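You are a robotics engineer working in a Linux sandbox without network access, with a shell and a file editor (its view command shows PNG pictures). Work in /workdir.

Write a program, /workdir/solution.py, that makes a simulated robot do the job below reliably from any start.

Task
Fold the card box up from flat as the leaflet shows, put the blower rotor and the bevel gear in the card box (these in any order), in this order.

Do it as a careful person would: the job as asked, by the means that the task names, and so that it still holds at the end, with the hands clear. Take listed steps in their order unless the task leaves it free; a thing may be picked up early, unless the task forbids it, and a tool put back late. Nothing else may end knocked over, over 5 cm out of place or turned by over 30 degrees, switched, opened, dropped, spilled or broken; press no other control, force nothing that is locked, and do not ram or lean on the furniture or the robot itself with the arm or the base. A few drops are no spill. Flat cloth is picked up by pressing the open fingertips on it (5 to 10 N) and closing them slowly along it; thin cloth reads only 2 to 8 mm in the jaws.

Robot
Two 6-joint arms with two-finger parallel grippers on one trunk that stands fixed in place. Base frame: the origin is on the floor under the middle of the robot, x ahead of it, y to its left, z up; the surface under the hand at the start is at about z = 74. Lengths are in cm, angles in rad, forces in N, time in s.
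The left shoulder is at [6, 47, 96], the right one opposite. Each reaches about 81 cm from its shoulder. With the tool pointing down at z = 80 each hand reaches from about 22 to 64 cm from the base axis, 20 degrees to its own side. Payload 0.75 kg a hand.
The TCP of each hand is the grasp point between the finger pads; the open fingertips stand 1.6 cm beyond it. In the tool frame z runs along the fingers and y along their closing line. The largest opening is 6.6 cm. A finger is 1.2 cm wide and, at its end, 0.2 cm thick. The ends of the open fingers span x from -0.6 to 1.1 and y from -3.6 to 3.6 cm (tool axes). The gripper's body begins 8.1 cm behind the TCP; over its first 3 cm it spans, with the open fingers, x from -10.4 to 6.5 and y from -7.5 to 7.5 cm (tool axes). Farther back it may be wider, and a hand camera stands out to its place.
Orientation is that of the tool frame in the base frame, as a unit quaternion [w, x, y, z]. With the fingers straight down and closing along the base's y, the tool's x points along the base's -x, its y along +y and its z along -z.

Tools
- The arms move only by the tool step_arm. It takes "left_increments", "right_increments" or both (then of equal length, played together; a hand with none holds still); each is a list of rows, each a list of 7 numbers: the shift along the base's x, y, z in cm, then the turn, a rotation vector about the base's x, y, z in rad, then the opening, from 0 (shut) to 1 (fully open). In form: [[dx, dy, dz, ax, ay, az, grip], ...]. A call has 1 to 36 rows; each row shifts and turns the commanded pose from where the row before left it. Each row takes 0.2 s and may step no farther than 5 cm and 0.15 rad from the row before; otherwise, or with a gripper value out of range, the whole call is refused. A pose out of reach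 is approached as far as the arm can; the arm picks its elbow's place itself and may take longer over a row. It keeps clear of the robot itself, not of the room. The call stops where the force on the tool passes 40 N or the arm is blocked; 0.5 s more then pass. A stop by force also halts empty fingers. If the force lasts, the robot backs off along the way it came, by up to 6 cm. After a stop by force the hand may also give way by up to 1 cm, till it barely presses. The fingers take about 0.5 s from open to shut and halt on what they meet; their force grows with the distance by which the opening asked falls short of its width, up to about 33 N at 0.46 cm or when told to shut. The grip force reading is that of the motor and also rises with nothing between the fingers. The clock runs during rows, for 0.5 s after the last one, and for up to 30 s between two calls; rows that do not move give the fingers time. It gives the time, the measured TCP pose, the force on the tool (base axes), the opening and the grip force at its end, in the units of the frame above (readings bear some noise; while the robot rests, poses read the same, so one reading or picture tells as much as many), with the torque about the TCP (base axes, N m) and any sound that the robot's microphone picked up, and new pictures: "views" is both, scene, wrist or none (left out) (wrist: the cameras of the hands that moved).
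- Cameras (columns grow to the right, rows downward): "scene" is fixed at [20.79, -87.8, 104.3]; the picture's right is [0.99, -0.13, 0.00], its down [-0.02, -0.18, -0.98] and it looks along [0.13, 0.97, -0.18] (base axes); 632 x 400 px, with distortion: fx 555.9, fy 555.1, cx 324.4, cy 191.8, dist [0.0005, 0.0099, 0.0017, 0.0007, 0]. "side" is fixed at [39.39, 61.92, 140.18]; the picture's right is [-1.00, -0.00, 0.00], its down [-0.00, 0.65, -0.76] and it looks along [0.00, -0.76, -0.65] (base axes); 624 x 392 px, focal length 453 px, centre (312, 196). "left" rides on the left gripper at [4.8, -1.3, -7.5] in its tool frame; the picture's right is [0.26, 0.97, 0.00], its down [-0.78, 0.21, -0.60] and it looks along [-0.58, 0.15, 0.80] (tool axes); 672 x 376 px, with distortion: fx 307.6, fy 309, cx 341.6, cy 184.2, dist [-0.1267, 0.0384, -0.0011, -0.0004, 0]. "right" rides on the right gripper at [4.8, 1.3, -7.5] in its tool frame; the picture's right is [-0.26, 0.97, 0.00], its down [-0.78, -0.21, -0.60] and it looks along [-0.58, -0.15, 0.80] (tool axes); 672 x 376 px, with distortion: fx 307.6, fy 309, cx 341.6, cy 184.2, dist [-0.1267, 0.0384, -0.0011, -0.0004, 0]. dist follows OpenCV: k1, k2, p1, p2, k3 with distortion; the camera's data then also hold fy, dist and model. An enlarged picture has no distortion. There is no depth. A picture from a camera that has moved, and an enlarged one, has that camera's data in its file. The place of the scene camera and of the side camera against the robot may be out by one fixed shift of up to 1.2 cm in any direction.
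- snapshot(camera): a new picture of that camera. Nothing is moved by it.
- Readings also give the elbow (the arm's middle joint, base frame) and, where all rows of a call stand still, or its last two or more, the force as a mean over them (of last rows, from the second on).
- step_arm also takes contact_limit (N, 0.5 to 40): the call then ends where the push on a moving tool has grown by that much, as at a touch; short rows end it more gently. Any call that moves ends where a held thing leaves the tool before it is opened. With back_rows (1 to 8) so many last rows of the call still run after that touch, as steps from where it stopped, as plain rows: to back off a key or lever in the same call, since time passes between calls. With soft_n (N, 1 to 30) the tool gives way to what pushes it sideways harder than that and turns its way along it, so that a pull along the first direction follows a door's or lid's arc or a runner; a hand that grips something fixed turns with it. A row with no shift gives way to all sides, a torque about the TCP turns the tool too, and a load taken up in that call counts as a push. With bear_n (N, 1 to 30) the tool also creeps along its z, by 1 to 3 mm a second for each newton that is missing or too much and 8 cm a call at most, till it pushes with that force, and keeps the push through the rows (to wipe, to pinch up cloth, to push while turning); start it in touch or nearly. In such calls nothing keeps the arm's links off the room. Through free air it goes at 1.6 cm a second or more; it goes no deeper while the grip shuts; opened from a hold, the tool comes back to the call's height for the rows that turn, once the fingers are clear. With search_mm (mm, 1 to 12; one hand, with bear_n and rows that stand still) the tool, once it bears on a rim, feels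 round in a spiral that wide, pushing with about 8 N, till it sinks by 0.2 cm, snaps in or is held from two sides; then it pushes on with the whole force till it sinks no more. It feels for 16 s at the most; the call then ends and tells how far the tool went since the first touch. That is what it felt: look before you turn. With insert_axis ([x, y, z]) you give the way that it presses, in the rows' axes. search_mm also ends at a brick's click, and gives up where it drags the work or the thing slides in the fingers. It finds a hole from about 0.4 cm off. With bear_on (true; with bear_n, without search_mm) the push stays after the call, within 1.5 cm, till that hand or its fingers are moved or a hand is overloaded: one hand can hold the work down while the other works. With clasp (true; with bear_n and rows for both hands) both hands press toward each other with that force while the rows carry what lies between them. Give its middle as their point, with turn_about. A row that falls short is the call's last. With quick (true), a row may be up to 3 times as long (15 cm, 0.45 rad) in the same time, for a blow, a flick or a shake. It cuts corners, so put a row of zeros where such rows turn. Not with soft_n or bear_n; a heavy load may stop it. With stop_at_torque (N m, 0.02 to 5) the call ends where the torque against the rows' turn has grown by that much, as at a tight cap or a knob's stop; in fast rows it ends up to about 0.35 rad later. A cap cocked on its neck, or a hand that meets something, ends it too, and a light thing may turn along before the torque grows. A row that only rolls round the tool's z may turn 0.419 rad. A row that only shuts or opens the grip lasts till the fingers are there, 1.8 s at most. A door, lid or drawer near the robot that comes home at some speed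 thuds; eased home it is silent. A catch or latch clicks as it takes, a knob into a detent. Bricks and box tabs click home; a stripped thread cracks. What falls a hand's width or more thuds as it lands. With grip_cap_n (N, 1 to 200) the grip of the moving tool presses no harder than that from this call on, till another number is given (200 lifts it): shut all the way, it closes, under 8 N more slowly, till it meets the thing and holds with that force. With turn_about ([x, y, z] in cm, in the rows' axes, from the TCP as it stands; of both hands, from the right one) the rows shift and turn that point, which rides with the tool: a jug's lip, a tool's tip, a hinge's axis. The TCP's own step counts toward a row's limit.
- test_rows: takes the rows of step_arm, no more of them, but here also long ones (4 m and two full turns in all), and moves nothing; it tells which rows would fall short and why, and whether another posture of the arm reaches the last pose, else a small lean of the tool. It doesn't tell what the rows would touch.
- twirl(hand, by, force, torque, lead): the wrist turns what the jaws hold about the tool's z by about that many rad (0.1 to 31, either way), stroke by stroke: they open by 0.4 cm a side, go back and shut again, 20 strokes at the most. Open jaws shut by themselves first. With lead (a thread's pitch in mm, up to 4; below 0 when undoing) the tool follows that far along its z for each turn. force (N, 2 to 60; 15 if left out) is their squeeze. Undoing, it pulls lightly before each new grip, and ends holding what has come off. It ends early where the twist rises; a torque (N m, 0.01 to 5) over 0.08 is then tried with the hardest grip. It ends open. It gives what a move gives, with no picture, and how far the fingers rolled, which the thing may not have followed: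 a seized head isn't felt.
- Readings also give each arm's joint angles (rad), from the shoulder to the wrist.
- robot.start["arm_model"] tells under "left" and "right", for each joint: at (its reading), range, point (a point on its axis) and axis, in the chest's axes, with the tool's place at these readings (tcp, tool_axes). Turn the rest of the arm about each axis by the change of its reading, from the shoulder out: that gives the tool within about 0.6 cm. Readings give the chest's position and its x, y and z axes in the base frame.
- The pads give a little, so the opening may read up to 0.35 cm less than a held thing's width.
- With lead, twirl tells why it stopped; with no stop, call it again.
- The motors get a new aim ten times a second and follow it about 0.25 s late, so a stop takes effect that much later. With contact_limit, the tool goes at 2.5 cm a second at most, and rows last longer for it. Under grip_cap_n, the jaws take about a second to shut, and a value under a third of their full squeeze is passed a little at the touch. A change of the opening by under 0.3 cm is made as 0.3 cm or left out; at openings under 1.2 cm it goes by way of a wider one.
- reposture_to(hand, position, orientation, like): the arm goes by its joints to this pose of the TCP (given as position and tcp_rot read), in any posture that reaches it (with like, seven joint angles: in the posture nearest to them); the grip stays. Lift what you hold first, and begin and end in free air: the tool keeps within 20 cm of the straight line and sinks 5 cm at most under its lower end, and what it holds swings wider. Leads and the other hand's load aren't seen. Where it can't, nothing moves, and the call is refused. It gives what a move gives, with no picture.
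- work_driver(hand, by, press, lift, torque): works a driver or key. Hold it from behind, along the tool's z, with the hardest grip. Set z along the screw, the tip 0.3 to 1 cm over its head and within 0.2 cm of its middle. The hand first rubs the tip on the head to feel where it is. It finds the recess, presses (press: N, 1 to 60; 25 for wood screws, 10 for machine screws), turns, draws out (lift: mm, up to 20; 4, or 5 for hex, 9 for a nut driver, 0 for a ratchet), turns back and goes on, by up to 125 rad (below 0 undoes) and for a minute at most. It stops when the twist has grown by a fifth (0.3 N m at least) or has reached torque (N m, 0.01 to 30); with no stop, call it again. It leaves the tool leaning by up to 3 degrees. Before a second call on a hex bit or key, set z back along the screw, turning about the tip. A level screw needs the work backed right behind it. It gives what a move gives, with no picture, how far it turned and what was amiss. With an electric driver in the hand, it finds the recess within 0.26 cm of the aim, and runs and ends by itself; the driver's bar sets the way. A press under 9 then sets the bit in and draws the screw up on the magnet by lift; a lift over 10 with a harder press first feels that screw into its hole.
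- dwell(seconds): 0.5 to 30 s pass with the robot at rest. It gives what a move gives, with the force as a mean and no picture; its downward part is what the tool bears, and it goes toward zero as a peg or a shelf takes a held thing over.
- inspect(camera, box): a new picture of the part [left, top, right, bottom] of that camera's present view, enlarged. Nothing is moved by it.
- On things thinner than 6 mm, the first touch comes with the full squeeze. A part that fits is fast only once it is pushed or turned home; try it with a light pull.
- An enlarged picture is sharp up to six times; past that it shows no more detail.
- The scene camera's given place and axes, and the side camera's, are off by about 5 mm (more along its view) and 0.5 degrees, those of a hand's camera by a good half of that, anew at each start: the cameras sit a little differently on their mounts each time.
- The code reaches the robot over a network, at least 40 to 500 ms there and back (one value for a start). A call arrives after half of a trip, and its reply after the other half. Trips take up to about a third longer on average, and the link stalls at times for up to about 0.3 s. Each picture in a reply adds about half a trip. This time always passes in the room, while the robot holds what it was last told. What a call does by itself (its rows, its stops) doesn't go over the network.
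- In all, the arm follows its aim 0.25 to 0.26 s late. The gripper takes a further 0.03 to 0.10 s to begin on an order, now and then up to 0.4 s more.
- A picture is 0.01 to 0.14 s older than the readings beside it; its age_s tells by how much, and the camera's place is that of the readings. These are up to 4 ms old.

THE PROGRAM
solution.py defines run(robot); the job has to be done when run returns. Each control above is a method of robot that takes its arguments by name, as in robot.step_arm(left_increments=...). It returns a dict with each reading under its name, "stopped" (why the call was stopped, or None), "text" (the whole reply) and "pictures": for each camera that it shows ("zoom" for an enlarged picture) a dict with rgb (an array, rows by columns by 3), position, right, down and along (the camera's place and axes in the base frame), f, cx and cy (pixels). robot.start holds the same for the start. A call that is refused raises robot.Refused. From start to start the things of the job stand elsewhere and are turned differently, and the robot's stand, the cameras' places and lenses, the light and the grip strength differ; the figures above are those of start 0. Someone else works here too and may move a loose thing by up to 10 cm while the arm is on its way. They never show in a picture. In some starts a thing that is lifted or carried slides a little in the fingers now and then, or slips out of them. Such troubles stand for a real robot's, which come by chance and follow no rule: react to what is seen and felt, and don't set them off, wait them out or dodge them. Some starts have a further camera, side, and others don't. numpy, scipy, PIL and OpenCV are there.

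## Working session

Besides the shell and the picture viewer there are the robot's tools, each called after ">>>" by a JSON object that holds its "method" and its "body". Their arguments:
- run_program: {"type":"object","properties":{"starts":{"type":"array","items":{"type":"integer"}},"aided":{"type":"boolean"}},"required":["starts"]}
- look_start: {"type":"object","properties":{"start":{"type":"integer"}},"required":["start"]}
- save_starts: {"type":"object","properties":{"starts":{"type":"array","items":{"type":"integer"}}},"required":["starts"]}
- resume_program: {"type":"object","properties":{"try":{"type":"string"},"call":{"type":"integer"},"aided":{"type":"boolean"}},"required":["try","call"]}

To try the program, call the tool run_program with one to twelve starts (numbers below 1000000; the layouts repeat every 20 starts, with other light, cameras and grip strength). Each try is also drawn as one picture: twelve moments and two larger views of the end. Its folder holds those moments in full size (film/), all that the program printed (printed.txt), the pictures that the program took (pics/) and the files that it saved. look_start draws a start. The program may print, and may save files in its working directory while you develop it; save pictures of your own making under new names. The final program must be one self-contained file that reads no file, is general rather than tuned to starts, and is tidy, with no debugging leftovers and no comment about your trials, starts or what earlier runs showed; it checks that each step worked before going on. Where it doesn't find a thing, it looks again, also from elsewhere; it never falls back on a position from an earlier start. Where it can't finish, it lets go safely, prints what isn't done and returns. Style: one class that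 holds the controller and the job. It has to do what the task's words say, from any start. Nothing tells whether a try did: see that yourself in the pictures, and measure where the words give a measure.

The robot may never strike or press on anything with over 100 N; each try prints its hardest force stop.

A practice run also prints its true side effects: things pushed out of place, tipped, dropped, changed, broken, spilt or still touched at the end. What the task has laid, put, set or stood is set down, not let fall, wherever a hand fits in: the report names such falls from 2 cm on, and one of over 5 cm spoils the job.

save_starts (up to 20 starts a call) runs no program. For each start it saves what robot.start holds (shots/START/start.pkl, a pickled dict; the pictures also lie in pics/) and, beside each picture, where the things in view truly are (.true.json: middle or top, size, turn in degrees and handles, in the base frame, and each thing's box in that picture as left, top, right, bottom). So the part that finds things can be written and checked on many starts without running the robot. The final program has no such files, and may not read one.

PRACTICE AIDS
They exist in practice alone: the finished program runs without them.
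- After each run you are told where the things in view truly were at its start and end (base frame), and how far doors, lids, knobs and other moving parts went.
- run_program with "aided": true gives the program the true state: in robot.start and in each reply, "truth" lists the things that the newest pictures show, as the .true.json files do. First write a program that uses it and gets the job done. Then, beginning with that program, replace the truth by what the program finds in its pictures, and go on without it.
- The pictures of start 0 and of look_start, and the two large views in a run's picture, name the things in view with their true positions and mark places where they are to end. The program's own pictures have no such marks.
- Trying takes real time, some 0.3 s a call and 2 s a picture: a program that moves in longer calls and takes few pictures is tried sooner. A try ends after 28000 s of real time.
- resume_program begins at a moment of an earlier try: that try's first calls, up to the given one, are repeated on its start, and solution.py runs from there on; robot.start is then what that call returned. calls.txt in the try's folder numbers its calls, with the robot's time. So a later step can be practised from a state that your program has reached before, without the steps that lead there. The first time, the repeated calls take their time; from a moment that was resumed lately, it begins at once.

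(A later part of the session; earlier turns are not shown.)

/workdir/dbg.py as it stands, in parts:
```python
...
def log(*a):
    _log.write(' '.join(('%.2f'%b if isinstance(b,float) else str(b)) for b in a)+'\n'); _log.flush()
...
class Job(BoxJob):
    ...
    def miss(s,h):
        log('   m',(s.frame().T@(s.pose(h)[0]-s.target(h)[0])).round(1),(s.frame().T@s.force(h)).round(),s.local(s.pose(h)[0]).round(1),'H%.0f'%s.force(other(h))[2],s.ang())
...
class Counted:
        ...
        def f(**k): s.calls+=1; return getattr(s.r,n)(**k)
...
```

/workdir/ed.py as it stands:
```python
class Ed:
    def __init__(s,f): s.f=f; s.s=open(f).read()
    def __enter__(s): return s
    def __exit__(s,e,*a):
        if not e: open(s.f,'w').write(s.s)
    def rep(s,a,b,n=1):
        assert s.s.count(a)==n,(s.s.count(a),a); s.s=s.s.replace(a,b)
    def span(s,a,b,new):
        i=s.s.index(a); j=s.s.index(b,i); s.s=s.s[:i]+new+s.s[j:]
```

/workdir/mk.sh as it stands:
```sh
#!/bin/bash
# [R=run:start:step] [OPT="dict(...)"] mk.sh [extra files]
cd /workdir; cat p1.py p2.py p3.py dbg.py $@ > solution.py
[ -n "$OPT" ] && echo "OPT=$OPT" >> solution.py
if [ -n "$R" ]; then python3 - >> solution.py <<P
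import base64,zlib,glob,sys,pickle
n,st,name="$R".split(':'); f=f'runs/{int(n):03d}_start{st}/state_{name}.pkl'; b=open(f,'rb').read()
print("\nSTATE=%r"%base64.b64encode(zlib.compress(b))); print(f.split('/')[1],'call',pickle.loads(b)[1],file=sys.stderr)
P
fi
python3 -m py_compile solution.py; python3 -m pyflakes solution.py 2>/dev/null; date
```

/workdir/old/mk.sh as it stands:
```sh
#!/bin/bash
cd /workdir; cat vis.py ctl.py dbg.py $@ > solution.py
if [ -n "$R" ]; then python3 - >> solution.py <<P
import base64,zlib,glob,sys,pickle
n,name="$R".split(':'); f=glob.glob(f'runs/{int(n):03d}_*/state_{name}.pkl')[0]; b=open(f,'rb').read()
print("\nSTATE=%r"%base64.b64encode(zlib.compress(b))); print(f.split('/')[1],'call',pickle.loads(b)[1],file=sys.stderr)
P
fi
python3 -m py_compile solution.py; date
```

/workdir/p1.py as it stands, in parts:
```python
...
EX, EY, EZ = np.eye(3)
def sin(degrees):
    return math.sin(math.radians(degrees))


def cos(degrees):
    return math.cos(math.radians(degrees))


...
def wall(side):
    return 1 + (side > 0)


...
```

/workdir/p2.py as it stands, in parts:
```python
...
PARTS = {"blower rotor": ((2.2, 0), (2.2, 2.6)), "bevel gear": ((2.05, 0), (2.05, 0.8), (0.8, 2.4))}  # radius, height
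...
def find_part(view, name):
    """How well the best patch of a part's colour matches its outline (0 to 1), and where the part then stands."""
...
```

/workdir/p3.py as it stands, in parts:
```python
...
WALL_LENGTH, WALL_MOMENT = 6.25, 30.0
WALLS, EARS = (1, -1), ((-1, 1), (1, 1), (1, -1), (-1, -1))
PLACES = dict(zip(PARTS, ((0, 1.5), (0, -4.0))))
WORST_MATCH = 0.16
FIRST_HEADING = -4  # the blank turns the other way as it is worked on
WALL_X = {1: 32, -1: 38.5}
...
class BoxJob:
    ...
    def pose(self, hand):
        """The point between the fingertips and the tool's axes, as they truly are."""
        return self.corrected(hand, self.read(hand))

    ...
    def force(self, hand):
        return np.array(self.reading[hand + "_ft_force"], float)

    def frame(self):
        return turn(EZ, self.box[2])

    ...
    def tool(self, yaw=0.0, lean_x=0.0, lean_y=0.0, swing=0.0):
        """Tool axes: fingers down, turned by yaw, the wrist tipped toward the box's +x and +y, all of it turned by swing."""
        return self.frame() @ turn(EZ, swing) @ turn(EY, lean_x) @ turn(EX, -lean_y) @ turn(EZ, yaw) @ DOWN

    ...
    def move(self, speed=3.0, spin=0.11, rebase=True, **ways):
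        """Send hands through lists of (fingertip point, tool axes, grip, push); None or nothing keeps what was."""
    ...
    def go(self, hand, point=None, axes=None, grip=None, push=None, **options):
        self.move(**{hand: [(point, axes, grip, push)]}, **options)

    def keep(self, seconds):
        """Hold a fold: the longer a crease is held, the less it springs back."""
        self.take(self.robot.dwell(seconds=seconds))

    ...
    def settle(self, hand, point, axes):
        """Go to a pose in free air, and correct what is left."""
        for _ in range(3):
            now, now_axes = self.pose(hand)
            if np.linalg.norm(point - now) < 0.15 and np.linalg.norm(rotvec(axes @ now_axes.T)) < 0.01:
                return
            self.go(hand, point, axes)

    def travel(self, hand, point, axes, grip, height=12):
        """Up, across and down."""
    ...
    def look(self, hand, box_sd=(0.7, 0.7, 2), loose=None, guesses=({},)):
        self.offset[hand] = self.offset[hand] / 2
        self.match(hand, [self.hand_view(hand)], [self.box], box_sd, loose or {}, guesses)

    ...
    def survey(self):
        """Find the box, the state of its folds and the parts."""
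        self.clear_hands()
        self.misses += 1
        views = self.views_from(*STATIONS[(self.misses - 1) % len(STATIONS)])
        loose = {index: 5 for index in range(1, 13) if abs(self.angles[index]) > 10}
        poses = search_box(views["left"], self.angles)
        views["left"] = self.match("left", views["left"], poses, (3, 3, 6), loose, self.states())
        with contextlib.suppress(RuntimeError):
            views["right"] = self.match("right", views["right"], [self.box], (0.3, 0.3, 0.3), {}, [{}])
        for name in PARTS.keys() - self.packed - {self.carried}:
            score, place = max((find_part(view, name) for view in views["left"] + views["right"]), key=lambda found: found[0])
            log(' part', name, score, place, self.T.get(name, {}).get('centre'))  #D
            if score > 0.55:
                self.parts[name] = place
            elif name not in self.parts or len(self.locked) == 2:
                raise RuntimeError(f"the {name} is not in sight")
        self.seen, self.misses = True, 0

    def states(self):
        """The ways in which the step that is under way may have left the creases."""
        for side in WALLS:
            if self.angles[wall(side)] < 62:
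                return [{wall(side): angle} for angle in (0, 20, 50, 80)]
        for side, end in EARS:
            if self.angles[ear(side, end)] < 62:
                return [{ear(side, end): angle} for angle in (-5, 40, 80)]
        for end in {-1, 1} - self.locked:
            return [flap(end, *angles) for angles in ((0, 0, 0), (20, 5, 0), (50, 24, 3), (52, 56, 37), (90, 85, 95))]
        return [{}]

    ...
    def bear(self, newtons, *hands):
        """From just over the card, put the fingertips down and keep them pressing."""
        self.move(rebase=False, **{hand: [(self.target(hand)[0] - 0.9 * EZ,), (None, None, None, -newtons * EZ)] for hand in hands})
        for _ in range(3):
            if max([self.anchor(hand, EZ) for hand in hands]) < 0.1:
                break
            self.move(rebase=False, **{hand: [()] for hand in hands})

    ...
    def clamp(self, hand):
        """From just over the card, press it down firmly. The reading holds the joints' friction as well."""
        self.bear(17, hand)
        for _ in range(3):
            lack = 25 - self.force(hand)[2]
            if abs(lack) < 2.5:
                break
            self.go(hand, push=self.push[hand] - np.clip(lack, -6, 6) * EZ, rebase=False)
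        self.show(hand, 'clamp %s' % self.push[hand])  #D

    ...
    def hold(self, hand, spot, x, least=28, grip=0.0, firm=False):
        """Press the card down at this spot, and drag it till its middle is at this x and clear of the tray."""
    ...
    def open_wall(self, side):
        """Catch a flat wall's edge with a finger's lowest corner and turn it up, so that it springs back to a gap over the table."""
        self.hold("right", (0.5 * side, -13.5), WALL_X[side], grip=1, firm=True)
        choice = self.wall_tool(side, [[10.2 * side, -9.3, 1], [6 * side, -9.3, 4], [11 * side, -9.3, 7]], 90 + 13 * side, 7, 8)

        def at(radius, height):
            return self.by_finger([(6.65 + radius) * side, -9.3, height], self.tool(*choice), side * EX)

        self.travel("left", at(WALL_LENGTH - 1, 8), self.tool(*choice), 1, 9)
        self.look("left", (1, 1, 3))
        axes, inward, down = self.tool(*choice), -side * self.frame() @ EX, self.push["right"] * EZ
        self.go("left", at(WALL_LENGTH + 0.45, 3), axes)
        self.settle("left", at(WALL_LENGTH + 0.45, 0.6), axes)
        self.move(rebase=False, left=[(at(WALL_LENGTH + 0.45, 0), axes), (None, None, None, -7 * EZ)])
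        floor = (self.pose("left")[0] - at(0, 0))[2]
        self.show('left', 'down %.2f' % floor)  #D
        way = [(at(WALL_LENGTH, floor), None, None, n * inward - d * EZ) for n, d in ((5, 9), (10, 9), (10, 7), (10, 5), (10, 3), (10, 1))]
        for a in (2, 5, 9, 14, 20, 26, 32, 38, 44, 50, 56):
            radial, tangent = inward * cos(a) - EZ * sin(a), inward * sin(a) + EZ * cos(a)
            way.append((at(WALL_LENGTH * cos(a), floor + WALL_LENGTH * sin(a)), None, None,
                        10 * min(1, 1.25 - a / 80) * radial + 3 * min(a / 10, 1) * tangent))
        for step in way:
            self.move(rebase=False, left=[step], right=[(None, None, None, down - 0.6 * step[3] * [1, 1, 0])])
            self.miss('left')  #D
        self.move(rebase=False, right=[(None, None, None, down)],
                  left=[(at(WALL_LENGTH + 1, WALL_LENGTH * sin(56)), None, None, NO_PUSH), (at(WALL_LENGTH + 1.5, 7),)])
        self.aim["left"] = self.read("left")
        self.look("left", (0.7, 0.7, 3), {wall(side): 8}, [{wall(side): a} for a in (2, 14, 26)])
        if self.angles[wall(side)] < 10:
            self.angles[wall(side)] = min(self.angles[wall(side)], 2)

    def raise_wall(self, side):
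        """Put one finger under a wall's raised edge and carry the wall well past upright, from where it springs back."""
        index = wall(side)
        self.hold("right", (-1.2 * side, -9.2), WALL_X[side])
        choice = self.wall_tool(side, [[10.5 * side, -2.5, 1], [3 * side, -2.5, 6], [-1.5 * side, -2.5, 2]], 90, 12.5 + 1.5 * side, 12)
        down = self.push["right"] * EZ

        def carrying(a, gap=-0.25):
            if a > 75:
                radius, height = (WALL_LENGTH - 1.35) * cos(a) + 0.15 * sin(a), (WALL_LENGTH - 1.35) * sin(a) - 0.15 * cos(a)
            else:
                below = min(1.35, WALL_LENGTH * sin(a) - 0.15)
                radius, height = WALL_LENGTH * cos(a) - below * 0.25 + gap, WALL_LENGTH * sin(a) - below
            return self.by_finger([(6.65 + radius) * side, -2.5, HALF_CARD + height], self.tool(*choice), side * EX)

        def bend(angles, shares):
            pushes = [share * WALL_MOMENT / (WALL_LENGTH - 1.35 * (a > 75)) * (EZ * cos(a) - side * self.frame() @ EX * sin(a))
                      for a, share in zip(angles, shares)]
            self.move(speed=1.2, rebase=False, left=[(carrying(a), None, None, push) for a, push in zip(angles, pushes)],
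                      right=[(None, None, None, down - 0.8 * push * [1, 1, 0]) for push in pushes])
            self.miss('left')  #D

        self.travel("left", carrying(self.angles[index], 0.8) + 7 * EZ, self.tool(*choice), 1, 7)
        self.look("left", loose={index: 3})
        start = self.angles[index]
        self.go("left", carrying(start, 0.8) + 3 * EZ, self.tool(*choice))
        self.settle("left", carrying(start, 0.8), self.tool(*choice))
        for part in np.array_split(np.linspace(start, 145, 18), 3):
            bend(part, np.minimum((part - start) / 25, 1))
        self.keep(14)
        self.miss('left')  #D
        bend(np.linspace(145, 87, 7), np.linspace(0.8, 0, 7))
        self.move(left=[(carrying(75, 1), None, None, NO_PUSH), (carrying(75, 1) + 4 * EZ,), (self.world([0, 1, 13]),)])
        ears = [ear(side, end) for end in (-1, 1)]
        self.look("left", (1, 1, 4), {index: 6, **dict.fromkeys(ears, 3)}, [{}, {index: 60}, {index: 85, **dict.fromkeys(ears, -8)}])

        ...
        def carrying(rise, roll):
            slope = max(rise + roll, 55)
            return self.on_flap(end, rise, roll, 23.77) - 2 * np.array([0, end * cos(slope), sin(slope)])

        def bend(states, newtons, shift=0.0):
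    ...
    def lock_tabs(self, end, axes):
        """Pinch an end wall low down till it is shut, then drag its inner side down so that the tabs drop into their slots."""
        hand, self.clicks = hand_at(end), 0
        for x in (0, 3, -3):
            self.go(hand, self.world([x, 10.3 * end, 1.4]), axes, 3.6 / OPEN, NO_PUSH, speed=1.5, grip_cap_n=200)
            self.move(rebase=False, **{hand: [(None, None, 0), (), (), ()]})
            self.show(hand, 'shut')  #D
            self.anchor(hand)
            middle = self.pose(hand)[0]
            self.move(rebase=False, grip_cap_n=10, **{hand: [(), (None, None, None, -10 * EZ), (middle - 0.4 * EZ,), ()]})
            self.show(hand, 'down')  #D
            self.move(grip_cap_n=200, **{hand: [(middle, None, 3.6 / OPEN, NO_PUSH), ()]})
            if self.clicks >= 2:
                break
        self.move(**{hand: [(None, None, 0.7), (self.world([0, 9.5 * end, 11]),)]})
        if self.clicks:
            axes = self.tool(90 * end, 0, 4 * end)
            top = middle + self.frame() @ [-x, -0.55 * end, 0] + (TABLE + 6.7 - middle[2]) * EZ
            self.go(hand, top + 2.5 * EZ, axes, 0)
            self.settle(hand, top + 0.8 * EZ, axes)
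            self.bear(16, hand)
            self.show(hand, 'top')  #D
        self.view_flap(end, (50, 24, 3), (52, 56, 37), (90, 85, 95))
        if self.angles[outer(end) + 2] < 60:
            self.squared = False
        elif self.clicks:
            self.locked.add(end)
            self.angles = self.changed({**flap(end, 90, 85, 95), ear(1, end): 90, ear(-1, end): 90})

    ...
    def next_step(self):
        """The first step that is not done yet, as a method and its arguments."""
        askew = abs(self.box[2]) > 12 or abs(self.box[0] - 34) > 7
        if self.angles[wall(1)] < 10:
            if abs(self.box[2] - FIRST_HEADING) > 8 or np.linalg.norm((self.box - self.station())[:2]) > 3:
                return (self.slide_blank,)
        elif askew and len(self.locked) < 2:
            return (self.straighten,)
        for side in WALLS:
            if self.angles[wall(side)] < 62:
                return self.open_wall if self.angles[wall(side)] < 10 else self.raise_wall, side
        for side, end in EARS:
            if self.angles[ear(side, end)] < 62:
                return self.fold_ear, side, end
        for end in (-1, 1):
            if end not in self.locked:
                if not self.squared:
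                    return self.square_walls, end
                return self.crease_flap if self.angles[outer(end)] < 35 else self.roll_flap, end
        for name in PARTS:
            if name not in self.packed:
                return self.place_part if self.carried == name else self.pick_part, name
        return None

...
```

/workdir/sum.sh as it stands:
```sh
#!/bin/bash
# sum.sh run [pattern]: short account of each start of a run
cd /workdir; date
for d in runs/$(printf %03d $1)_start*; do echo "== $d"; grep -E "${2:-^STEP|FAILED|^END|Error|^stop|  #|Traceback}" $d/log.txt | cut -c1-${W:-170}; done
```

```bash
cd /workdir; grep -h " part " runs/071_start13/log.txt runs/071_start0/log.txt| cut -c1-100; python3 - <<'P'
from ed import Ed
with Ed('p3.py') as e:
    e.span('        for name in PARTS.keys() - self.packed - {self.carried}:','        self.seen, self.misses = True, 0','''        sightings = [{name: find_part(view, name) for name in PARTS} for view in views["left"] + views["right"]]
        sightings.sort(key=lambda found: -sum(score for score, _ in found.values()))
        for name in PARTS:
            if name not in self.packed and name != self.carried:
                places = [found[name][1] for found in sightings if found[name][0] > 0.6]
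                log(' part', name, [round(f[name][0], 2) for f in sightings], places, self.T.get(name, {}).get('centre'))  #D
                if places:
                    self.parts[name] = places[0]
                elif name not in self.parts or len(self.locked) == 2:
                    raise RuntimeError(f"the {name} is not in sight")
''')
    e.rep('''                return [{wall(side): angle} for angle in (0, 20, 50, 80)]''','''                return [{}] + [{wall(side): angle} for angle in (50, 85) if self.angles[wall(side)] > 10]''')
    e.rep('WORST_MATCH = 0.16','WORST_MATCH = 0.1')
    e.rep('FIRST_HEADING = -4','FIRST_HEADING = -6')
    e.rep('''        self.bear(17, hand)
        for _ in range(3):
            lack = 25 - self.force(hand)[2]''','''        self.bear(16, hand)
        for _ in range(3):
            lack = 21 - self.force(hand)[2]''')
    e.rep('''        self.look("left", (1, 1, 3))
        axes, inward''','''        self.look("left", (1, 1, 3), {wall(side): 2}, [{}, {wall(side): 22}])
        if self.angles[wall(side)] > 12:
            return
        self.angles[wall(side)] = 0
        axes, inward''')
    e.rep('((5, 9), (10, 9), (10, 7), (10, 5), (10, 3), (10, 1))','((4, 8), (8, 8), (9, 6), (9, 3.5), (9, 1))')
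    e.rep('10 * min(1, 1.25 - a / 80) * radial','9 * min(1, 1.35 - a / 80) * radial')
    e.rep('down - 0.6 * step[3] * [1, 1, 0]','down - (0.65 + 0.2 * side) * step[3] * [1, 1, 0]')
    e.rep('''        self.move(rebase=False, right=[(None, None, None, down)],
''','''        self.move(rebase=False, right=[(None, None, None, down / 2)],
''')
    e.rep('self.hold("right", (-1.2 * side, -9.2), WALL_X[side])','self.hold("right", (-1.2 * side, -9.2), WALL_X[side], firm=True)')
    e.span('        def bend(angles, shares):','        self.keep(14)','''        def bend(angles, shares):
            inward, held = -side * self.frame() @ EX, self.pose("right")[0]
            pushes = [share * (WALL_MOMENT / (WALL_LENGTH - 1.35 * (a > 75)) * (EZ * cos(a) + inward * sin(a)) + 3 * max(cos(1.3 * a), 0) * inward)
                      for a, share in zip(angles, shares)]
            self.move(speed=1.2, rebase=False, left=[(carrying(a), None, None, push) for a, push in zip(angles, pushes)],
                      right=[(None, None, None, down - 0.8 * push * [1, 1, 0]) for push in pushes])
            self.box[:2] += (self.pose("right")[0] - held)[:2]
            self.miss('left')  #D

        self.travel("left", carrying(self.angles[index], 0.8) + 7 * EZ, self.tool(*choice), 1, 7)
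        self.look("left", loose={index: 3}, guesses=[{}, {index: 1}])
        start = self.angles[index]
        if start < 10:
            return
        self.go("left", carrying(start, 0.8) + 3 * EZ, self.tool(*choice))
        self.settle("left", carrying(start, 0.8), self.tool(*choice))
        for part in np.array_split(np.linspace(start, 145, 18), 6):
            bend(part, np.minimum((part - start) / 20, 1))
''')
    e.rep('''        for side in WALLS:
            if self.angles[wall(side)] < 62:
                return self.open_wall''','''        for side in WALLS:
            if self.angles[wall(side)] < (77 if max(self.angles[3:7]) < 30 else 62):
                return self.open_wall''')
    e.rep("askew = abs(self.box[2]) > 12 or abs(self.box[0] - 34) > 7","askew = abs(self.box[2]) > 14 or abs(self.box[0] - 35) > 7")
    e.rep("elif askew and len(self.locked) < 2:","elif askew and self.angles[wall(1)] > 70 and len(self.locked) < 2:")
P
OPT="dict(until='square_walls',maxfail=3,maxrep=3,tmax=600)" ./mk.sh
```

```text
 part blower rotor 0.96 [21.71 -6.51 74.  ] [22.0, -6.6, 75.7]
 part bevel gear 0.82 [29.59 -7.97 74.  ] [29.9, -7.9, 75.6]
 part blower rotor 0.94 [22.45 -6.72 74.  ] [22.0, -6.6, 75.7]
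 part bevel gear 0.87 [30.12 -8.22 74.  ] [29.9, -7.9, 75.6]
 part blower rotor 0.94 [21.82 -6.31 74.  ] [22.0, -6.6, 75.7]
 part bevel gear 0.86 [29.56 -7.56 74.  ] [29.9, -7.9, 75.6]
 part bevel gear 0.86 [ 38.87 -27.05  74.  ] [39.9, -26.9, 75.6]
 part blower rotor 0.92 [ 32.04 -24.32  74.  ] [32.0, -25.2, 75.7]
 part bevel gear 0.84 [ 39.38 -26.34  74.  ] [39.9, -26.9, 75.6]
 part blower rotor 0.96 [ 31.73 -24.37  74.  ] [32.0, -25.2, 75.7]
 part bevel gear 0.83 [ 39.96 -25.83  74.  ] [39.9, -26.9, 75.6]
 part blower rotor 0.96 [ 32.19 -23.94  74.  ] [32.0, -25.2, 75.7]
 part bevel gear 0.83 [ 40.4  -25.95  74.  ] [39.9, -26.9, 75.6]
 part blower rotor 0.97 [ 32.6  -24.04  74.  ] [32.0, -25.2, 75.7]
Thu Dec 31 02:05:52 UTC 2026
```

>>> {"method": "run_program", "body": {"starts": [0,13,17,1], "aided": true}}

```text
start 0: the program ran to its end; ended at 166 s after 100 calls; force stops 0; side effects: none; picture: runs/072_start0/film.png
truly, at the start (base frame, cm): card box middle [35.4, 0.5, 74.1], turned -54.0 degrees; blower rotor middle [32.0, -25.2, 75.7], turned -102.0 degrees; card box inside top [35.7, 0.7, 74.3], turned -54.0 degrees; bevel gear middle [39.9, -26.9, 75.6], turned -102.0 degrees; order tray middle [35.9, -26.0, 74.6], turned -102.0 degrees; folded teal t-shirt middle [57.2, -40.0, 79.2], turned -90.0 degrees; folded teal t-shirt middle [58.3, -40.1, 77.1], turned -89.0 degrees; folded teal t-shirt middle [57.4, -39.8, 75.0], turned -91.0 degrees; card box right front ear middle [35.5, -16.1, 74.1], turned to 0.0 degrees (shut 90.0, open 0.0); card box right inner wall middle [47.7, -16.4, 74.1], turned to 0.0 degrees (shut 90.0, open 0.0); card box left outer wall middle [27.1, 11.8, 74.1], turned to 0.0 degrees (shut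 90.0, open 0.0); card box right wall top middle [45.7, -13.6, 74.1], turned to 0.0 degrees (shut 90.0, open 0.0); card box left front ear middle [19.6, 5.7, 74.1], turned to 0.0 degrees (shut 90.0, open 0.0); card box front wall middle [27.5, -5.3, 74.1], turned to 0.0 degrees (shut 90.0, open 0.0); card box left wall top middle [25.0, 14.6, 74.1], turned to 0.0 degrees (shut 90.0, open 0.0); card box right outer wall middle [43.7, -10.8, 74.1], turned to 0.0 degrees (shut 90.0, open 0.0)
truly, at the end (base frame, cm): card box middle [25.6, 17.9, 74.1], turned -84.0 degrees; blower rotor middle [32.0, -25.2, 75.7], turned -102.0 degrees; card box inside top [26.0, 17.9, 74.3], turned -84.0 degrees; bevel gear middle [39.9, -26.9, 75.6], turned -102.0 degrees; card box left outer wall middle [24.2, 31.8, 74.1], turned to -0.0 degrees (shut 90.0, open 0.0); card box left wall top middle [23.9, 35.3, 74.2], turned to 0.3 degrees (shut 90.0, open 0.0); card box left back ear middle [33.3, 32.2, 75.9], turned to -0.0 degrees (shut 90.0, open 0.0); card box left inner wall middle [23.6, 38.7, 74.2], turned to 0.0 degrees (shut 90.0, open 0.0); card box left front ear middle [14.7, 30.4, 74.2], turned to 0.0 degrees (shut 90.0, open 0.0); card box back wall middle [34.8, 18.8, 76.0], turned to 36.5 degrees (shut 90.0, open 0.0); card box front wall middle [15.8, 16.9, 74.2], turned to 0.0 degrees (shut 90.0, open 0.0); order tray middle [35.9, -26.0, 74.6], turned -102.0 degrees; card box right outer wall middle [27.0, 4.0, 74.2], turned to 0.1 degrees (shut 90.0, open 0.0); card box right back ear middle [36.0, 5.4, 75.9], turned to -0.2 degrees (shut 90.0, open 0.0); card box right front ear middle [17.3, 3.5, 74.2], turned to 1.1 degrees (shut 90.0, open 0.0); card box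 right wall top middle [27.3, 0.5, 74.2], turned to 0.3 degrees (shut 90.0, open 0.0)
truly, parts that move: card box right front ear turns from 90 (shut) to 0 (open) degrees: 0 at the start, 0 to 1.5 on the way, 1.1 at the end; card box right inner wall turns from 90 (shut) to 0 (open) degrees: 0 at the start, 0 to 0 on the way, -0 at the end; card box left outer wall turns from 90 (shut) to 0 (open) degrees: 0 at the start, 0 to 0 on the way, -0 at the end; card box right wall top turns from 90 (shut) to 0 (open) degrees: 0 at the start, 0 to 0.3 on the way, 0.3 at the end; card box left front ear turns from 90 (shut) to 0 (open) degrees: 0 at the start, 0 to 0 on the way, 0 at the end; card box front wall turns from 90 (shut) to 0 (open) degrees: 0 at the start, 0 to 0 on the way, 0 at the end; card box left wall top turns from 90 (shut) to 0 (open) degrees: 0 at the start, 0 to 0.3 on the way, 0.3 at the end; card box right outer wall turns from 90 (shut) to 0 (open) degrees: 0 at the start, 0 to 1.6 on the way, 0.1 at the end

start 13: the program ran to its end; ended at 330 s after 219 calls; force stops 1, the hardest at 40 N; side effects: om box right side is still touched; om box right front ear is still touched; picture: runs/072_start13/film.png
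truly, at the start (base frame, cm): card box middle [35.3, 26.6, 74.1], turned -66.0 degrees; blower rotor middle [22.0, -6.6, 75.7], turned -100.0 degrees; card box inside top [35.6, 26.8, 74.3], turned -66.0 degrees; bevel gear middle [29.9, -7.9, 75.6], turned -100.0 degrees; order tray middle [25.9, -7.2, 74.6], turned -100.0 degrees; card box right front ear middle [31.9, 10.4, 74.1], turned to 0.0 degrees (shut 90.0, open 0.0); card box left back ear middle [38.6, 42.9, 74.1], turned to 0.0 degrees (shut 90.0, open 0.0); card box left outer wall middle [29.5, 39.4, 74.1], turned to 0.0 degrees (shut 90.0, open 0.0); card box left wall top middle [28.1, 42.6, 74.1], turned to 0.0 degrees (shut 90.0, open 0.0); card box right inner wall middle [43.8, 7.6, 74.1], turned to 0.0 degrees (shut 90.0, open 0.0); card box right wall top middle [42.4, 10.7, 74.1], turned to 0.0 degrees (shut 90.0, open 0.0); card box back wall middle [44.2, 30.7, 74.1], turned to 0.0 degrees (shut 90.0, open 0.0); card box left inner wall middle [26.7, 45.7, 74.1], turned to 0.0 degrees (shut 90.0, open 0.0); card box right outer wall middle [41.0, 13.9, 74.1], turned to 0.0 degrees (shut 90.0, open 0.0); card box front wall middle [26.3, 22.6, 74.1], turned to 0.0 degrees (shut 90.0, open 0.0); card box left front ear middle [20.9, 35.0, 74.1], turned to 0.0 degrees (shut 90.0, open 0.0)
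truly, at the end (base frame, cm): card box middle [37.0, 21.0, 74.2], turned -104.0 degrees; blower rotor middle [21.9, -6.7, 75.7], turned -100.0 degrees; card box inside top [37.4, 20.9, 74.3], turned -104.0 degrees; bevel gear middle [29.8, -8.1, 75.6], turned -100.0 degrees; card box right front ear middle [26.0, 9.8, 76.8], turned to -3.7 degrees (shut 90.0, open 0.0); card box right outer wall middle [33.7, 7.4, 74.1], turned to -0.0 degrees (shut 90.0, open 0.0); card box right wall top middle [32.9, 4.0, 74.2], turned to 0.3 degrees (shut 90.0, open 0.0); card box right inner wall middle [32.1, 0.7, 74.2], turned to 0.0 degrees (shut 90.0, open 0.0); card box front wall middle [29.3, 22.9, 77.0], turned to 65.9 degrees (shut 90.0, open 0.0); card box right back ear middle [41.1, 6.2, 77.1], turned to -8.7 degrees (shut 90.0, open 0.0); card box left front ear middle [34.5, 32.6, 78.1], turned to 87.6 degrees (shut 90.0, open 0.0); order tray middle [25.9, -7.4, 74.6], turned -100.0 degrees; card box back wall middle [43.8, 19.4, 77.3], turned to 84.3 degrees (shut 90.0, open 0.0); card box left outer wall middle [40.4, 34.6, 74.2], turned to -0.0 degrees (shut 90.0, open 0.0); card box left back ear middle [47.4, 32.3, 77.1], turned to -8.7 degrees (shut 90.0, open 0.0); card box left wall top middle [41.2, 38.0, 74.2], turned to 0.2 degrees (shut 90.0, open 0.0)
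truly, parts that move: card box right front ear turns from 90 (shut) to 0 (open) degrees: 0 at the start, -12.9 to 1.3 on the way, -3.7 at the end; card box left back ear turns from 90 (shut) to 0 (open) degrees: 0 at the start, -21.3 to 0 on the way, -8.7 at the end; card box left outer wall turns from 90 (shut) to 0 (open) degrees: 0 at the start, 0 to 0.1 on the way, -0 at the end; card box left wall top turns from 90 (shut) to 0 (open) degrees: 0 at the start, 0 to 0.4 on the way, 0.2 at the end; card box right inner wall turns from 90 (shut) to 0 (open) degrees: 0 at the start, 0 to 0.1 on the way, 0 at the end; card box right wall top turns from 90 (shut) to 0 (open) degrees: 0 at the start, -0.1 to 0.3 on the way, 0.3 at the end; card box back wall turns from 90 (shut) to 0 (open) degrees: 0 at the start, 0 to 144 on the way, 84.3 at the end; card box left inner wall turns from 90 (shut) to 0 (open) degrees: 0 at the start, -0.1 to 0 on the way, -0.1 at the end

start 17: the program ran to its end; ended at 368 s after 230 calls; force stops 0; side effects: om box is still touched; picture: runs/072_start17/film.png
truly, at the start (base frame, cm): card box middle [42.1, -2.4, 74.1], turned -83.0 degrees; blower rotor middle [34.5, -32.3, 75.7], turned 45.0 degrees; card box inside top [42.5, -2.3, 74.3], turned -83.0 degrees; bevel gear middle [28.9, -26.6, 75.6], turned 45.0 degrees; order tray middle [31.7, -29.4, 74.6], turned 45.0 degrees; card box front wall middle [32.3, -3.6, 74.1], turned to 0.0 degrees (shut 90.0, open 0.0); card box left front ear middle [30.7, 9.7, 74.1], turned to 0.0 degrees (shut 90.0, open 0.0); folded teal t-shirt middle [57.2, -45.0, 79.2], turned -90.0 degrees; card box left outer wall middle [40.2, 11.5, 74.1], turned to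 0.0 degrees (shut 90.0, open 0.0); card box right inner wall middle [44.8, -23.1, 74.1], turned to 0.0 degrees (shut 90.0, open 0.0); card box left wall top middle [39.8, 15.0, 74.1], turned to 0.0 degrees (shut 90.0, open 0.0); folded teal t-shirt middle [58.3, -45.1, 77.1], turned -89.0 degrees; card box right wall top middle [44.4, -19.7, 74.1], turned to 0.0 degrees (shut 90.0, open 0.0); folded teal t-shirt middle [57.4, -44.8, 75.0], turned -91.0 degrees; card box back wall middle [51.8, -1.1, 74.1], turned to 0.0 degrees (shut 90.0, open 0.0); card box left inner wall middle [39.3, 18.4, 74.1], turned to 0.0 degrees (shut 90.0, open 0.0)
truly, at the end (base frame, cm): card box middle [30.4, 17.4, 74.1], turned -104.0 degrees; blower rotor middle [34.5, -32.3, 75.7], turned 45.0 degrees; card box inside top [30.8, 17.3, 74.3], turned -104.0 degrees; bevel gear middle [28.9, -26.6, 75.6], turned 45.0 degrees; card box left front ear middle [28.6, 28.7, 77.8], turned to 88.4 degrees (shut 90.0, open 0.0); card box front wall middle [23.3, 19.1, 77.2], turned to 77.3 degrees (shut 90.0, open 0.0); card box left back ear middle [37.1, 26.7, 77.7], turned to 87.8 degrees (shut 90.0, open 0.0); card box back wall middle [37.5, 15.7, 77.3], turned to 78.7 degrees (shut 90.0, open 0.0); card box left outer wall middle [33.7, 31.0, 74.2], turned to 0.0 degrees (shut 90.0, open 0.0); card box left wall top middle [34.5, 34.4, 74.2], turned to 0.2 degrees (shut 90.0, open 0.0); card box left inner wall middle [35.3, 37.7, 74.2], turned to -0.0 degrees (shut 90.0, open 0.0); card box right back ear middle [34.9, 2.5, 77.0], turned to -11.5 degrees (shut 90.0, open 0.0); card box right outer wall middle [27.2, 3.7, 74.2], turned to 0.0 degrees (shut 90.0, open 0.0); card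 box right front ear middle [20.1, 6.0, 77.1], turned to -0.7 degrees (shut 90.0, open 0.0); card box right wall top middle [26.3, 0.4, 74.2], turned to 0.3 degrees (shut 90.0, open 0.0); card box right inner wall middle [25.5, -3.0, 74.2], turned to -0.0 degrees (shut 90.0, open 0.0)
truly, parts that move: card box front wall turns from 90 (shut) to 0 (open) degrees: 0 at the start, 0 to 141.2 on the way, 77.3 at the end; card box left front ear turns from 90 (shut) to 0 (open) degrees: 0 at the start, -13.1 to 148.7 on the way, 88.4 at the end; card box left outer wall turns from 90 (shut) to 0 (open) degrees: 0 at the start, 0 to 0 on the way, 0 at the end; card box right inner wall turns from 90 (shut) to 0 (open) degrees: 0 at the start, 0 to 0 on the way, -0 at the end; card box left wall top turns from 90 (shut) to 0 (open) degrees: 0 at the start, 0 to 0.3 on the way, 0.2 at the end; card box right wall top turns from 90 (shut) to 0 (open) degrees: 0 at the start, 0 to 0.3 on the way, 0.3 at the end; card box back wall turns from 90 (shut) to 0 (open) degrees: 0 at the start, 0 to 145.7 on the way, 78.7 at the end; card box left inner wall turns from 90 (shut) to 0 (open) degrees: 0 at the start, 0 to 0 on the way, -0 at the end

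start 1: the program ran to its end; ended at 357 s after 235 calls; force stops 0; side effects: none; picture: runs/072_start1/film.png
truly, at the start (base frame, cm): card box middle [38.7, 23.0, 74.1], turned -101.0 degrees; blower rotor middle [25.9, -7.7, 75.7], turned -149.0 degrees; card box inside top [39.1, 22.9, 74.3], turned -101.0 degrees; bevel gear middle [30.0, -14.5, 75.6], turned -149.0 degrees; card box right inner wall middle [34.8, 2.4, 74.1], turned to 0.0 degrees (shut 90.0, open 0.0); order tray middle [28.0, -11.1, 74.6], turned -149.0 degrees; card box right wall top middle [35.4, 5.8, 74.1], turned to 0.0 degrees (shut 90.0, open 0.0); card box right outer wall middle [36.1, 9.2, 74.1], turned to 0.0 degrees (shut 90.0, open 0.0); card box right back ear middle [45.7, 7.9, 74.1], turned to 0.0 degrees (shut 90.0, open 0.0); card box left outer wall middle [41.4, 36.7, 74.1], turned to 0.0 degrees (shut 90.0, open 0.0); card box left wall top middle [42.1, 40.1, 74.1], turned to 0.0 degrees (shut 90.0, open 0.0); card box right front ear middle [26.7, 11.6, 74.1], turned to 0.0 degrees (shut 90.0, open 0.0); card box left front ear middle [31.8, 38.0, 74.1], turned to 0.0 degrees (shut 90.0, open 0.0); card box left inner wall middle [42.7, 43.5, 74.1], turned to 0.0 degrees (shut 90.0, open 0.0); card box left back ear middle [50.8, 34.4, 74.1], turned to 0.0 degrees (shut 90.0, open 0.0); card box front wall middle [29.1, 24.8, 74.1], turned to 0.0 degrees (shut 90.0, open 0.0)
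truly, at the end (base frame, cm): card box middle [31.1, 23.3, 74.1], turned -85.0 degrees; blower rotor middle [26.3, -8.2, 75.7], turned -151.0 degrees; card box inside top [31.4, 23.4, 74.3], turned -85.0 degrees; bevel gear middle [30.2, -15.1, 75.6], turned -151.0 degrees; card box right front ear middle [24.5, 9.2, 77.0], turned to -10.3 degrees (shut 90.0, open 0.0); card box right back ear middle [39.4, 10.5, 77.1], turned to -4.1 degrees (shut 90.0, open 0.0); card box right inner wall middle [32.9, 2.5, 74.2], turned to 0.0 degrees (shut 90.0, open 0.0); card box right wall top middle [32.6, 5.9, 74.2], turned to 0.3 degrees (shut 90.0, open 0.0); card box right outer wall middle [32.3, 9.4, 74.2], turned to 0.0 degrees (shut 90.0, open 0.0); order tray middle [28.3, -11.7, 74.6], turned -151.0 degrees; card box front wall middle [23.8, 22.7, 77.2], turned to 78.0 degrees (shut 90.0, open 0.0); folded teal t-shirt middle [52.2, -25.0, 79.2], turned -90.0 degrees; card box back wall middle [38.0, 23.9, 77.3], turned to 84.7 degrees (shut 90.0, open 0.0); folded teal t-shirt middle [53.3, -25.1, 77.1], turned -89.0 degrees; folded teal t-shirt middle [52.5, -24.8, 75.0], turned -91.0 degrees; card box left front ear middle [25.8, 33.5, 77.7], turned to 88.4 degrees (shut 90.0, open 0.0)
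truly, parts that move: card box right inner wall turns from 90 (shut) to 0 (open) degrees: 0 at the start, 0 to 0 on the way, 0 at the end; card box right wall top turns from 90 (shut) to 0 (open) degrees: 0 at the start, 0 to 0.4 on the way, 0.3 at the end; card box right outer wall turns from 90 (shut) to 0 (open) degrees: 0 at the start, 0 to 2.1 on the way, 0 at the end; card box right back ear turns from 90 (shut) to 0 (open) degrees: 0 at the start, -16.5 to 0 on the way, -4.1 at the end; card box left outer wall turns from 90 (shut) to 0 (open) degrees: 0 at the start, 0 to 0.1 on the way, 0 at the end; card box left wall top turns from 90 (shut) to 0 (open) degrees: 0 at the start, -0.1 to 0.2 on the way, 0 at the end; card box right front ear turns from 90 (shut) to 0 (open) degrees: 0 at the start, -23.7 to 0.4 on the way, -10.3 at the end; card box left front ear turns from 90 (shut) to 0 (open) degrees: 0 at the start, -23.7 to 148.7 on the way, 88.4 at the end
```

```bash
cd /workdir; ./sum.sh 72
```

```text
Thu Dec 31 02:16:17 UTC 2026
== runs/072_start0
STEP 1 survey  call 0 t0 |  box[35.4  0.5 36. ] t0
STEP 2 slide_blank  call 6 t6 |  box[35.4  0.5 36. ] t0
STEP 3 survey  call 17 t31 |  box[31.4 15.7 -3. ] t0
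STEP 4 open_wall 1 call 25 t42 |  box[31.4 15.8 -4. ] t0
STEP 5 raise_wall 1 call 60 t86 | B15 box[31.2 18.   3. ] t0
FAILED RuntimeError('the box does not look as it should') ['raise_wall:971', 'look:706', 'match:696'] B37 rf1 Ro1 box[27.9 16.7 12. ] t0
STEP 6 survey  call 82 t129 | B37 rf1 Ro1 box[27.9 16.7 12. ] t0
STEP 7 raise_wall 1 call 90 t140 | B36 rf1 box[25.6 17.9  6. ] t0
FAILED RuntimeError('the card lies out of reach') ['raise_wall:936', 'hold:837', 'pressing_spot:783'] B36 rf1 box[25.6 17.9  6. ] t0
STEP 8 survey  call 92 t150 | B36 rf1 box[25.6 17.9  6. ] t0
STEP 9 raise_wall 1 call 98 t156 | B36 rf1 box[25.6 17.9  6. ] t0
FAILED RuntimeError('the card lies out of reach') ['raise_wall:936', 'hold:837', 'pressing_spot:783'] B36 rf1 box[25.6 17.9  6. ] t0
stop
== runs/072_start1
STEP 1 survey  call 0 t0 |  box[ 38.7  23.  -11. ] t0
STEP 2 slide_blank  call 6 t4 |  box[ 38.7  23.  -11. ] t0
STEP 3 survey  call 17 t26 |  box[32.1 23.4 -6. ] t0
STEP 4 open_wall 1 call 25 t37 |  box[31.6 23.3 -7. ] t0
STEP 5 raise_wall 1 call 58 t74 | B20 box[30.7 22.9 -3. ] t0
STEP 6 open_wall -1 call 79 t115 | B85 rb-4 lb-4 box[29.8 23.   3. ] t0
STEP 7 raise_wall -1 call 115 t153 | F20 B84 rb-4 lb-4 box[38.7 20.8  2. ] t0
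  # ["left hand out of reach, approached as far as the arm can: row 2 (row 2: the arm would meet the robot's body; short by 1.5 cm and 0.0 rad)"]
FAILED RuntimeError('a pose was out of reach') ['raise_wall:963', 'settle:655', 'go:636', 'move:633'] F20 B84 rb-4 lb-4 box[37.  20.3 -1. ] t0
STEP 8 survey  call 133 t176 | F20 B84 rb-4 lb-4 box[37.  20.3 -1. ] t0
STEP 9 raise_wall -1 call 141 t187 | F20 B84 rb-4 lb-4 box[37.2 21.3 -2. ] t0
STEP 10 fold_ear -1 1 call 166 t241 | F86 B83 rf-10 lf-10 rb-4 lb-4 box[37.7 18.  -4. ] t0
STEP 11 fold_ear 1 1 call 186 t279 | F78 B83 rf-10 lf88 rb-4 lb-4 box[36.8 23.  -8. ] t0
  # ["right hand out of reach, approached as far as the arm can: row 10 (row 10: the arm would meet the robot's body; short by 0.5 cm and 0.0 rad)"]
STEP 12 straighten  call 206 t316 | F78 B79 rf-10 lf88 rb-4 lb73 box[ 32.5  21.9 -16. ] t0
STEP 13 fold_ear 1 -1 call 215 t330 | F78 B85 rf-10 lf88 rb-4 lb72 box[33.4 23.5  3. ] t0
FAILED RuntimeError('the work lies out of reach') ['fold_ear:1015', 'first_reachable:574'] F78 B85 rf-10 lf88 rb-4 lb72 box[31.  23.3  5. ] t0
STEP 14 survey  call 227 t343 | F78 B85 rf-10 lf88 rb-4 lb72 box[31.  23.3  5. ] t0
FAILED RuntimeError('the box does not look as it should') ['survey:744', 'match:696'] F78 B85 rf-10 lf88 rb-4 lb72 box[31.1 23.3  5. ] t0
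stop
== runs/072_start13
STEP 1 survey  call 0 t0 |  box[35.3 26.6 24. ] t0
STEP 2 slide_blank  call 6 t5 |  box[35.3 26.6 24. ] t0
  # ["right hand out of reach, approached as far as the arm can: row 21 (row 21: the arm would meet the robot's body; short by 0.8 cm and 0.0 rad)"]
FAILED RuntimeError('a pose was out of reach') ['slide_blank:857', 'drag:821', 'move:633']  box[33.8 22.6 -3. ] t0
STEP 3 survey  call 20 t31 |  box[33.8 22.6 -3. ] t0
STEP 4 open_wall 1 call 28 t42 |  box[32.9 23.2 -7. ] t0
STEP 5 raise_wall 1 call 37 t62 |  box[32.7 22.9 -7. ] t0
STEP 6 open_wall 1 call 46 t75 |  box[32.9 22.7 -8. ] t0
  # ['stops so far: 1, the hardest at 40 N', 'stopped in row 1 (right hand): the force on the tool passed its limit at 40 N (the readings are from after the stop); the co
FAILED RuntimeError('a move was stopped') ['open_wall:924', 'move:628'] B1 box[31.9 23.  -4. ] t0
STEP 7 survey  call 65 t98 | B1 box[31.9 23.  -4. ] t0
STEP 8 open_wall 1 call 73 t109 | B1 box[31.4 22.9 -2. ] t0
STEP 9 raise_wall 1 call 105 t148 | B23 rf1 box[30.2 22.9  1. ] t0
STEP 10 open_wall -1 call 131 t196 | B86 rf1 rb-9 lb-9 box[31.2 21.7  3. ] t0
STEP 11 raise_wall -1 call 167 t236 | F20 B85 rf1 rb-9 lb-9 box[38.3 22.5  7. ] t0
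STEP 12 fold_ear -1 1 call 188 t278 | F83 B85 rf-1 lf-1 rb-9 lb-9 box[38.6 22.6  4. ] t0
STEP 13 fold_ear 1 1 call 208 t316 | F75 B84 rf-1 lf88 rb-9 lb-9 Ro0 box[36.8 20.4 -3. ] t0
FAILED RuntimeError('the box does not look as it should') ['fold_ear:1001', 'view_end:713', 'look:706', 'match:696'] F66 B84 rf-4 lf88 rb-9 lb-9 box[ 37.  21. -14.] t0
stop
== runs/072_start17
STEP 1 survey  call 0 t0 |  box[42.1 -2.4  7. ] t0
STEP 2 slide_blank  call 6 t6 |  box[42.1 -2.4  7. ] t0
STEP 3 survey  call 17 t31 |  box[33.2 15.9 -8. ] t0
STEP 4 open_wall 1 call 25 t42 |  box[33.2 15.9 -7. ] t0
STEP 5 raise_wall 1 call 62 t88 | B22 box[31.  17.2 -3. ] t0
STEP 6 open_wall -1 call 83 t130 | B87 rb-12 lb-12 box[31.  16.9 -3. ] t0
STEP 7 raise_wall -1 call 121 t172 | F28 B86 rb-12 lb-12 box[37.1 17.   3. ] t0
STEP 8 fold_ear -1 1 call 147 t219 | F84 B86 rf-1 lf-1 rb-12 lb-12 box[38.3 13.7 -1. ] t0
STEP 9 fold_ear 1 1 call 166 t257 | F77 B86 rf-1 lf88 rb-12 lb-12 box[37.  18.1 -5. ] t0
STEP 10 fold_ear 1 -1 call 186 t295 | F77 B79 rf-1 lf88 rb-12 lb88 box[ 32.   16.1 -14. ] t0
FAILED RuntimeError('the work lies out of reach') ['fold_ear:1015', 'first_reachable:574'] F77 B79 rf-1 lf88 rb-12 lb88 box[ 30.4  17.3 -14. ] t0
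STEP 11 survey  call 199 t311 | F77 B79 rf-1 lf88 rb-12 lb88 box[ 30.4  17.3 -14. ] t0
STEP 12 fold_ear 1 -1 call 206 t321 | F77 B79 rf-1 lf88 rb-12 lb88 box[ 30.4  17.3 -14. ] t0
FAILED RuntimeError('the work lies out of reach') ['fold_ear:1015', 'first_reachable:574'] F77 B79 rf-1 lf88 rb-12 lb88 box[ 30.4  17.3 -14. ] t0
STEP 13 survey  call 215 t340 | F77 B79 rf-1 lf88 rb-12 lb88 box[ 30.4  17.3 -14. ] t0
STEP 14 fold_ear 1 -1 call 222 t349 | F77 B79 rf-1 lf88 rb-12 lb88 box[ 30.4  17.3 -14. ] t0
FAILED RuntimeError('the work lies out of reach') ['fold_ear:1015', 'first_reachable:574'] F77 B79 rf-1 lf88 rb-12 lb88 box[ 30.4  17.4 -14. ] t0
stop
```

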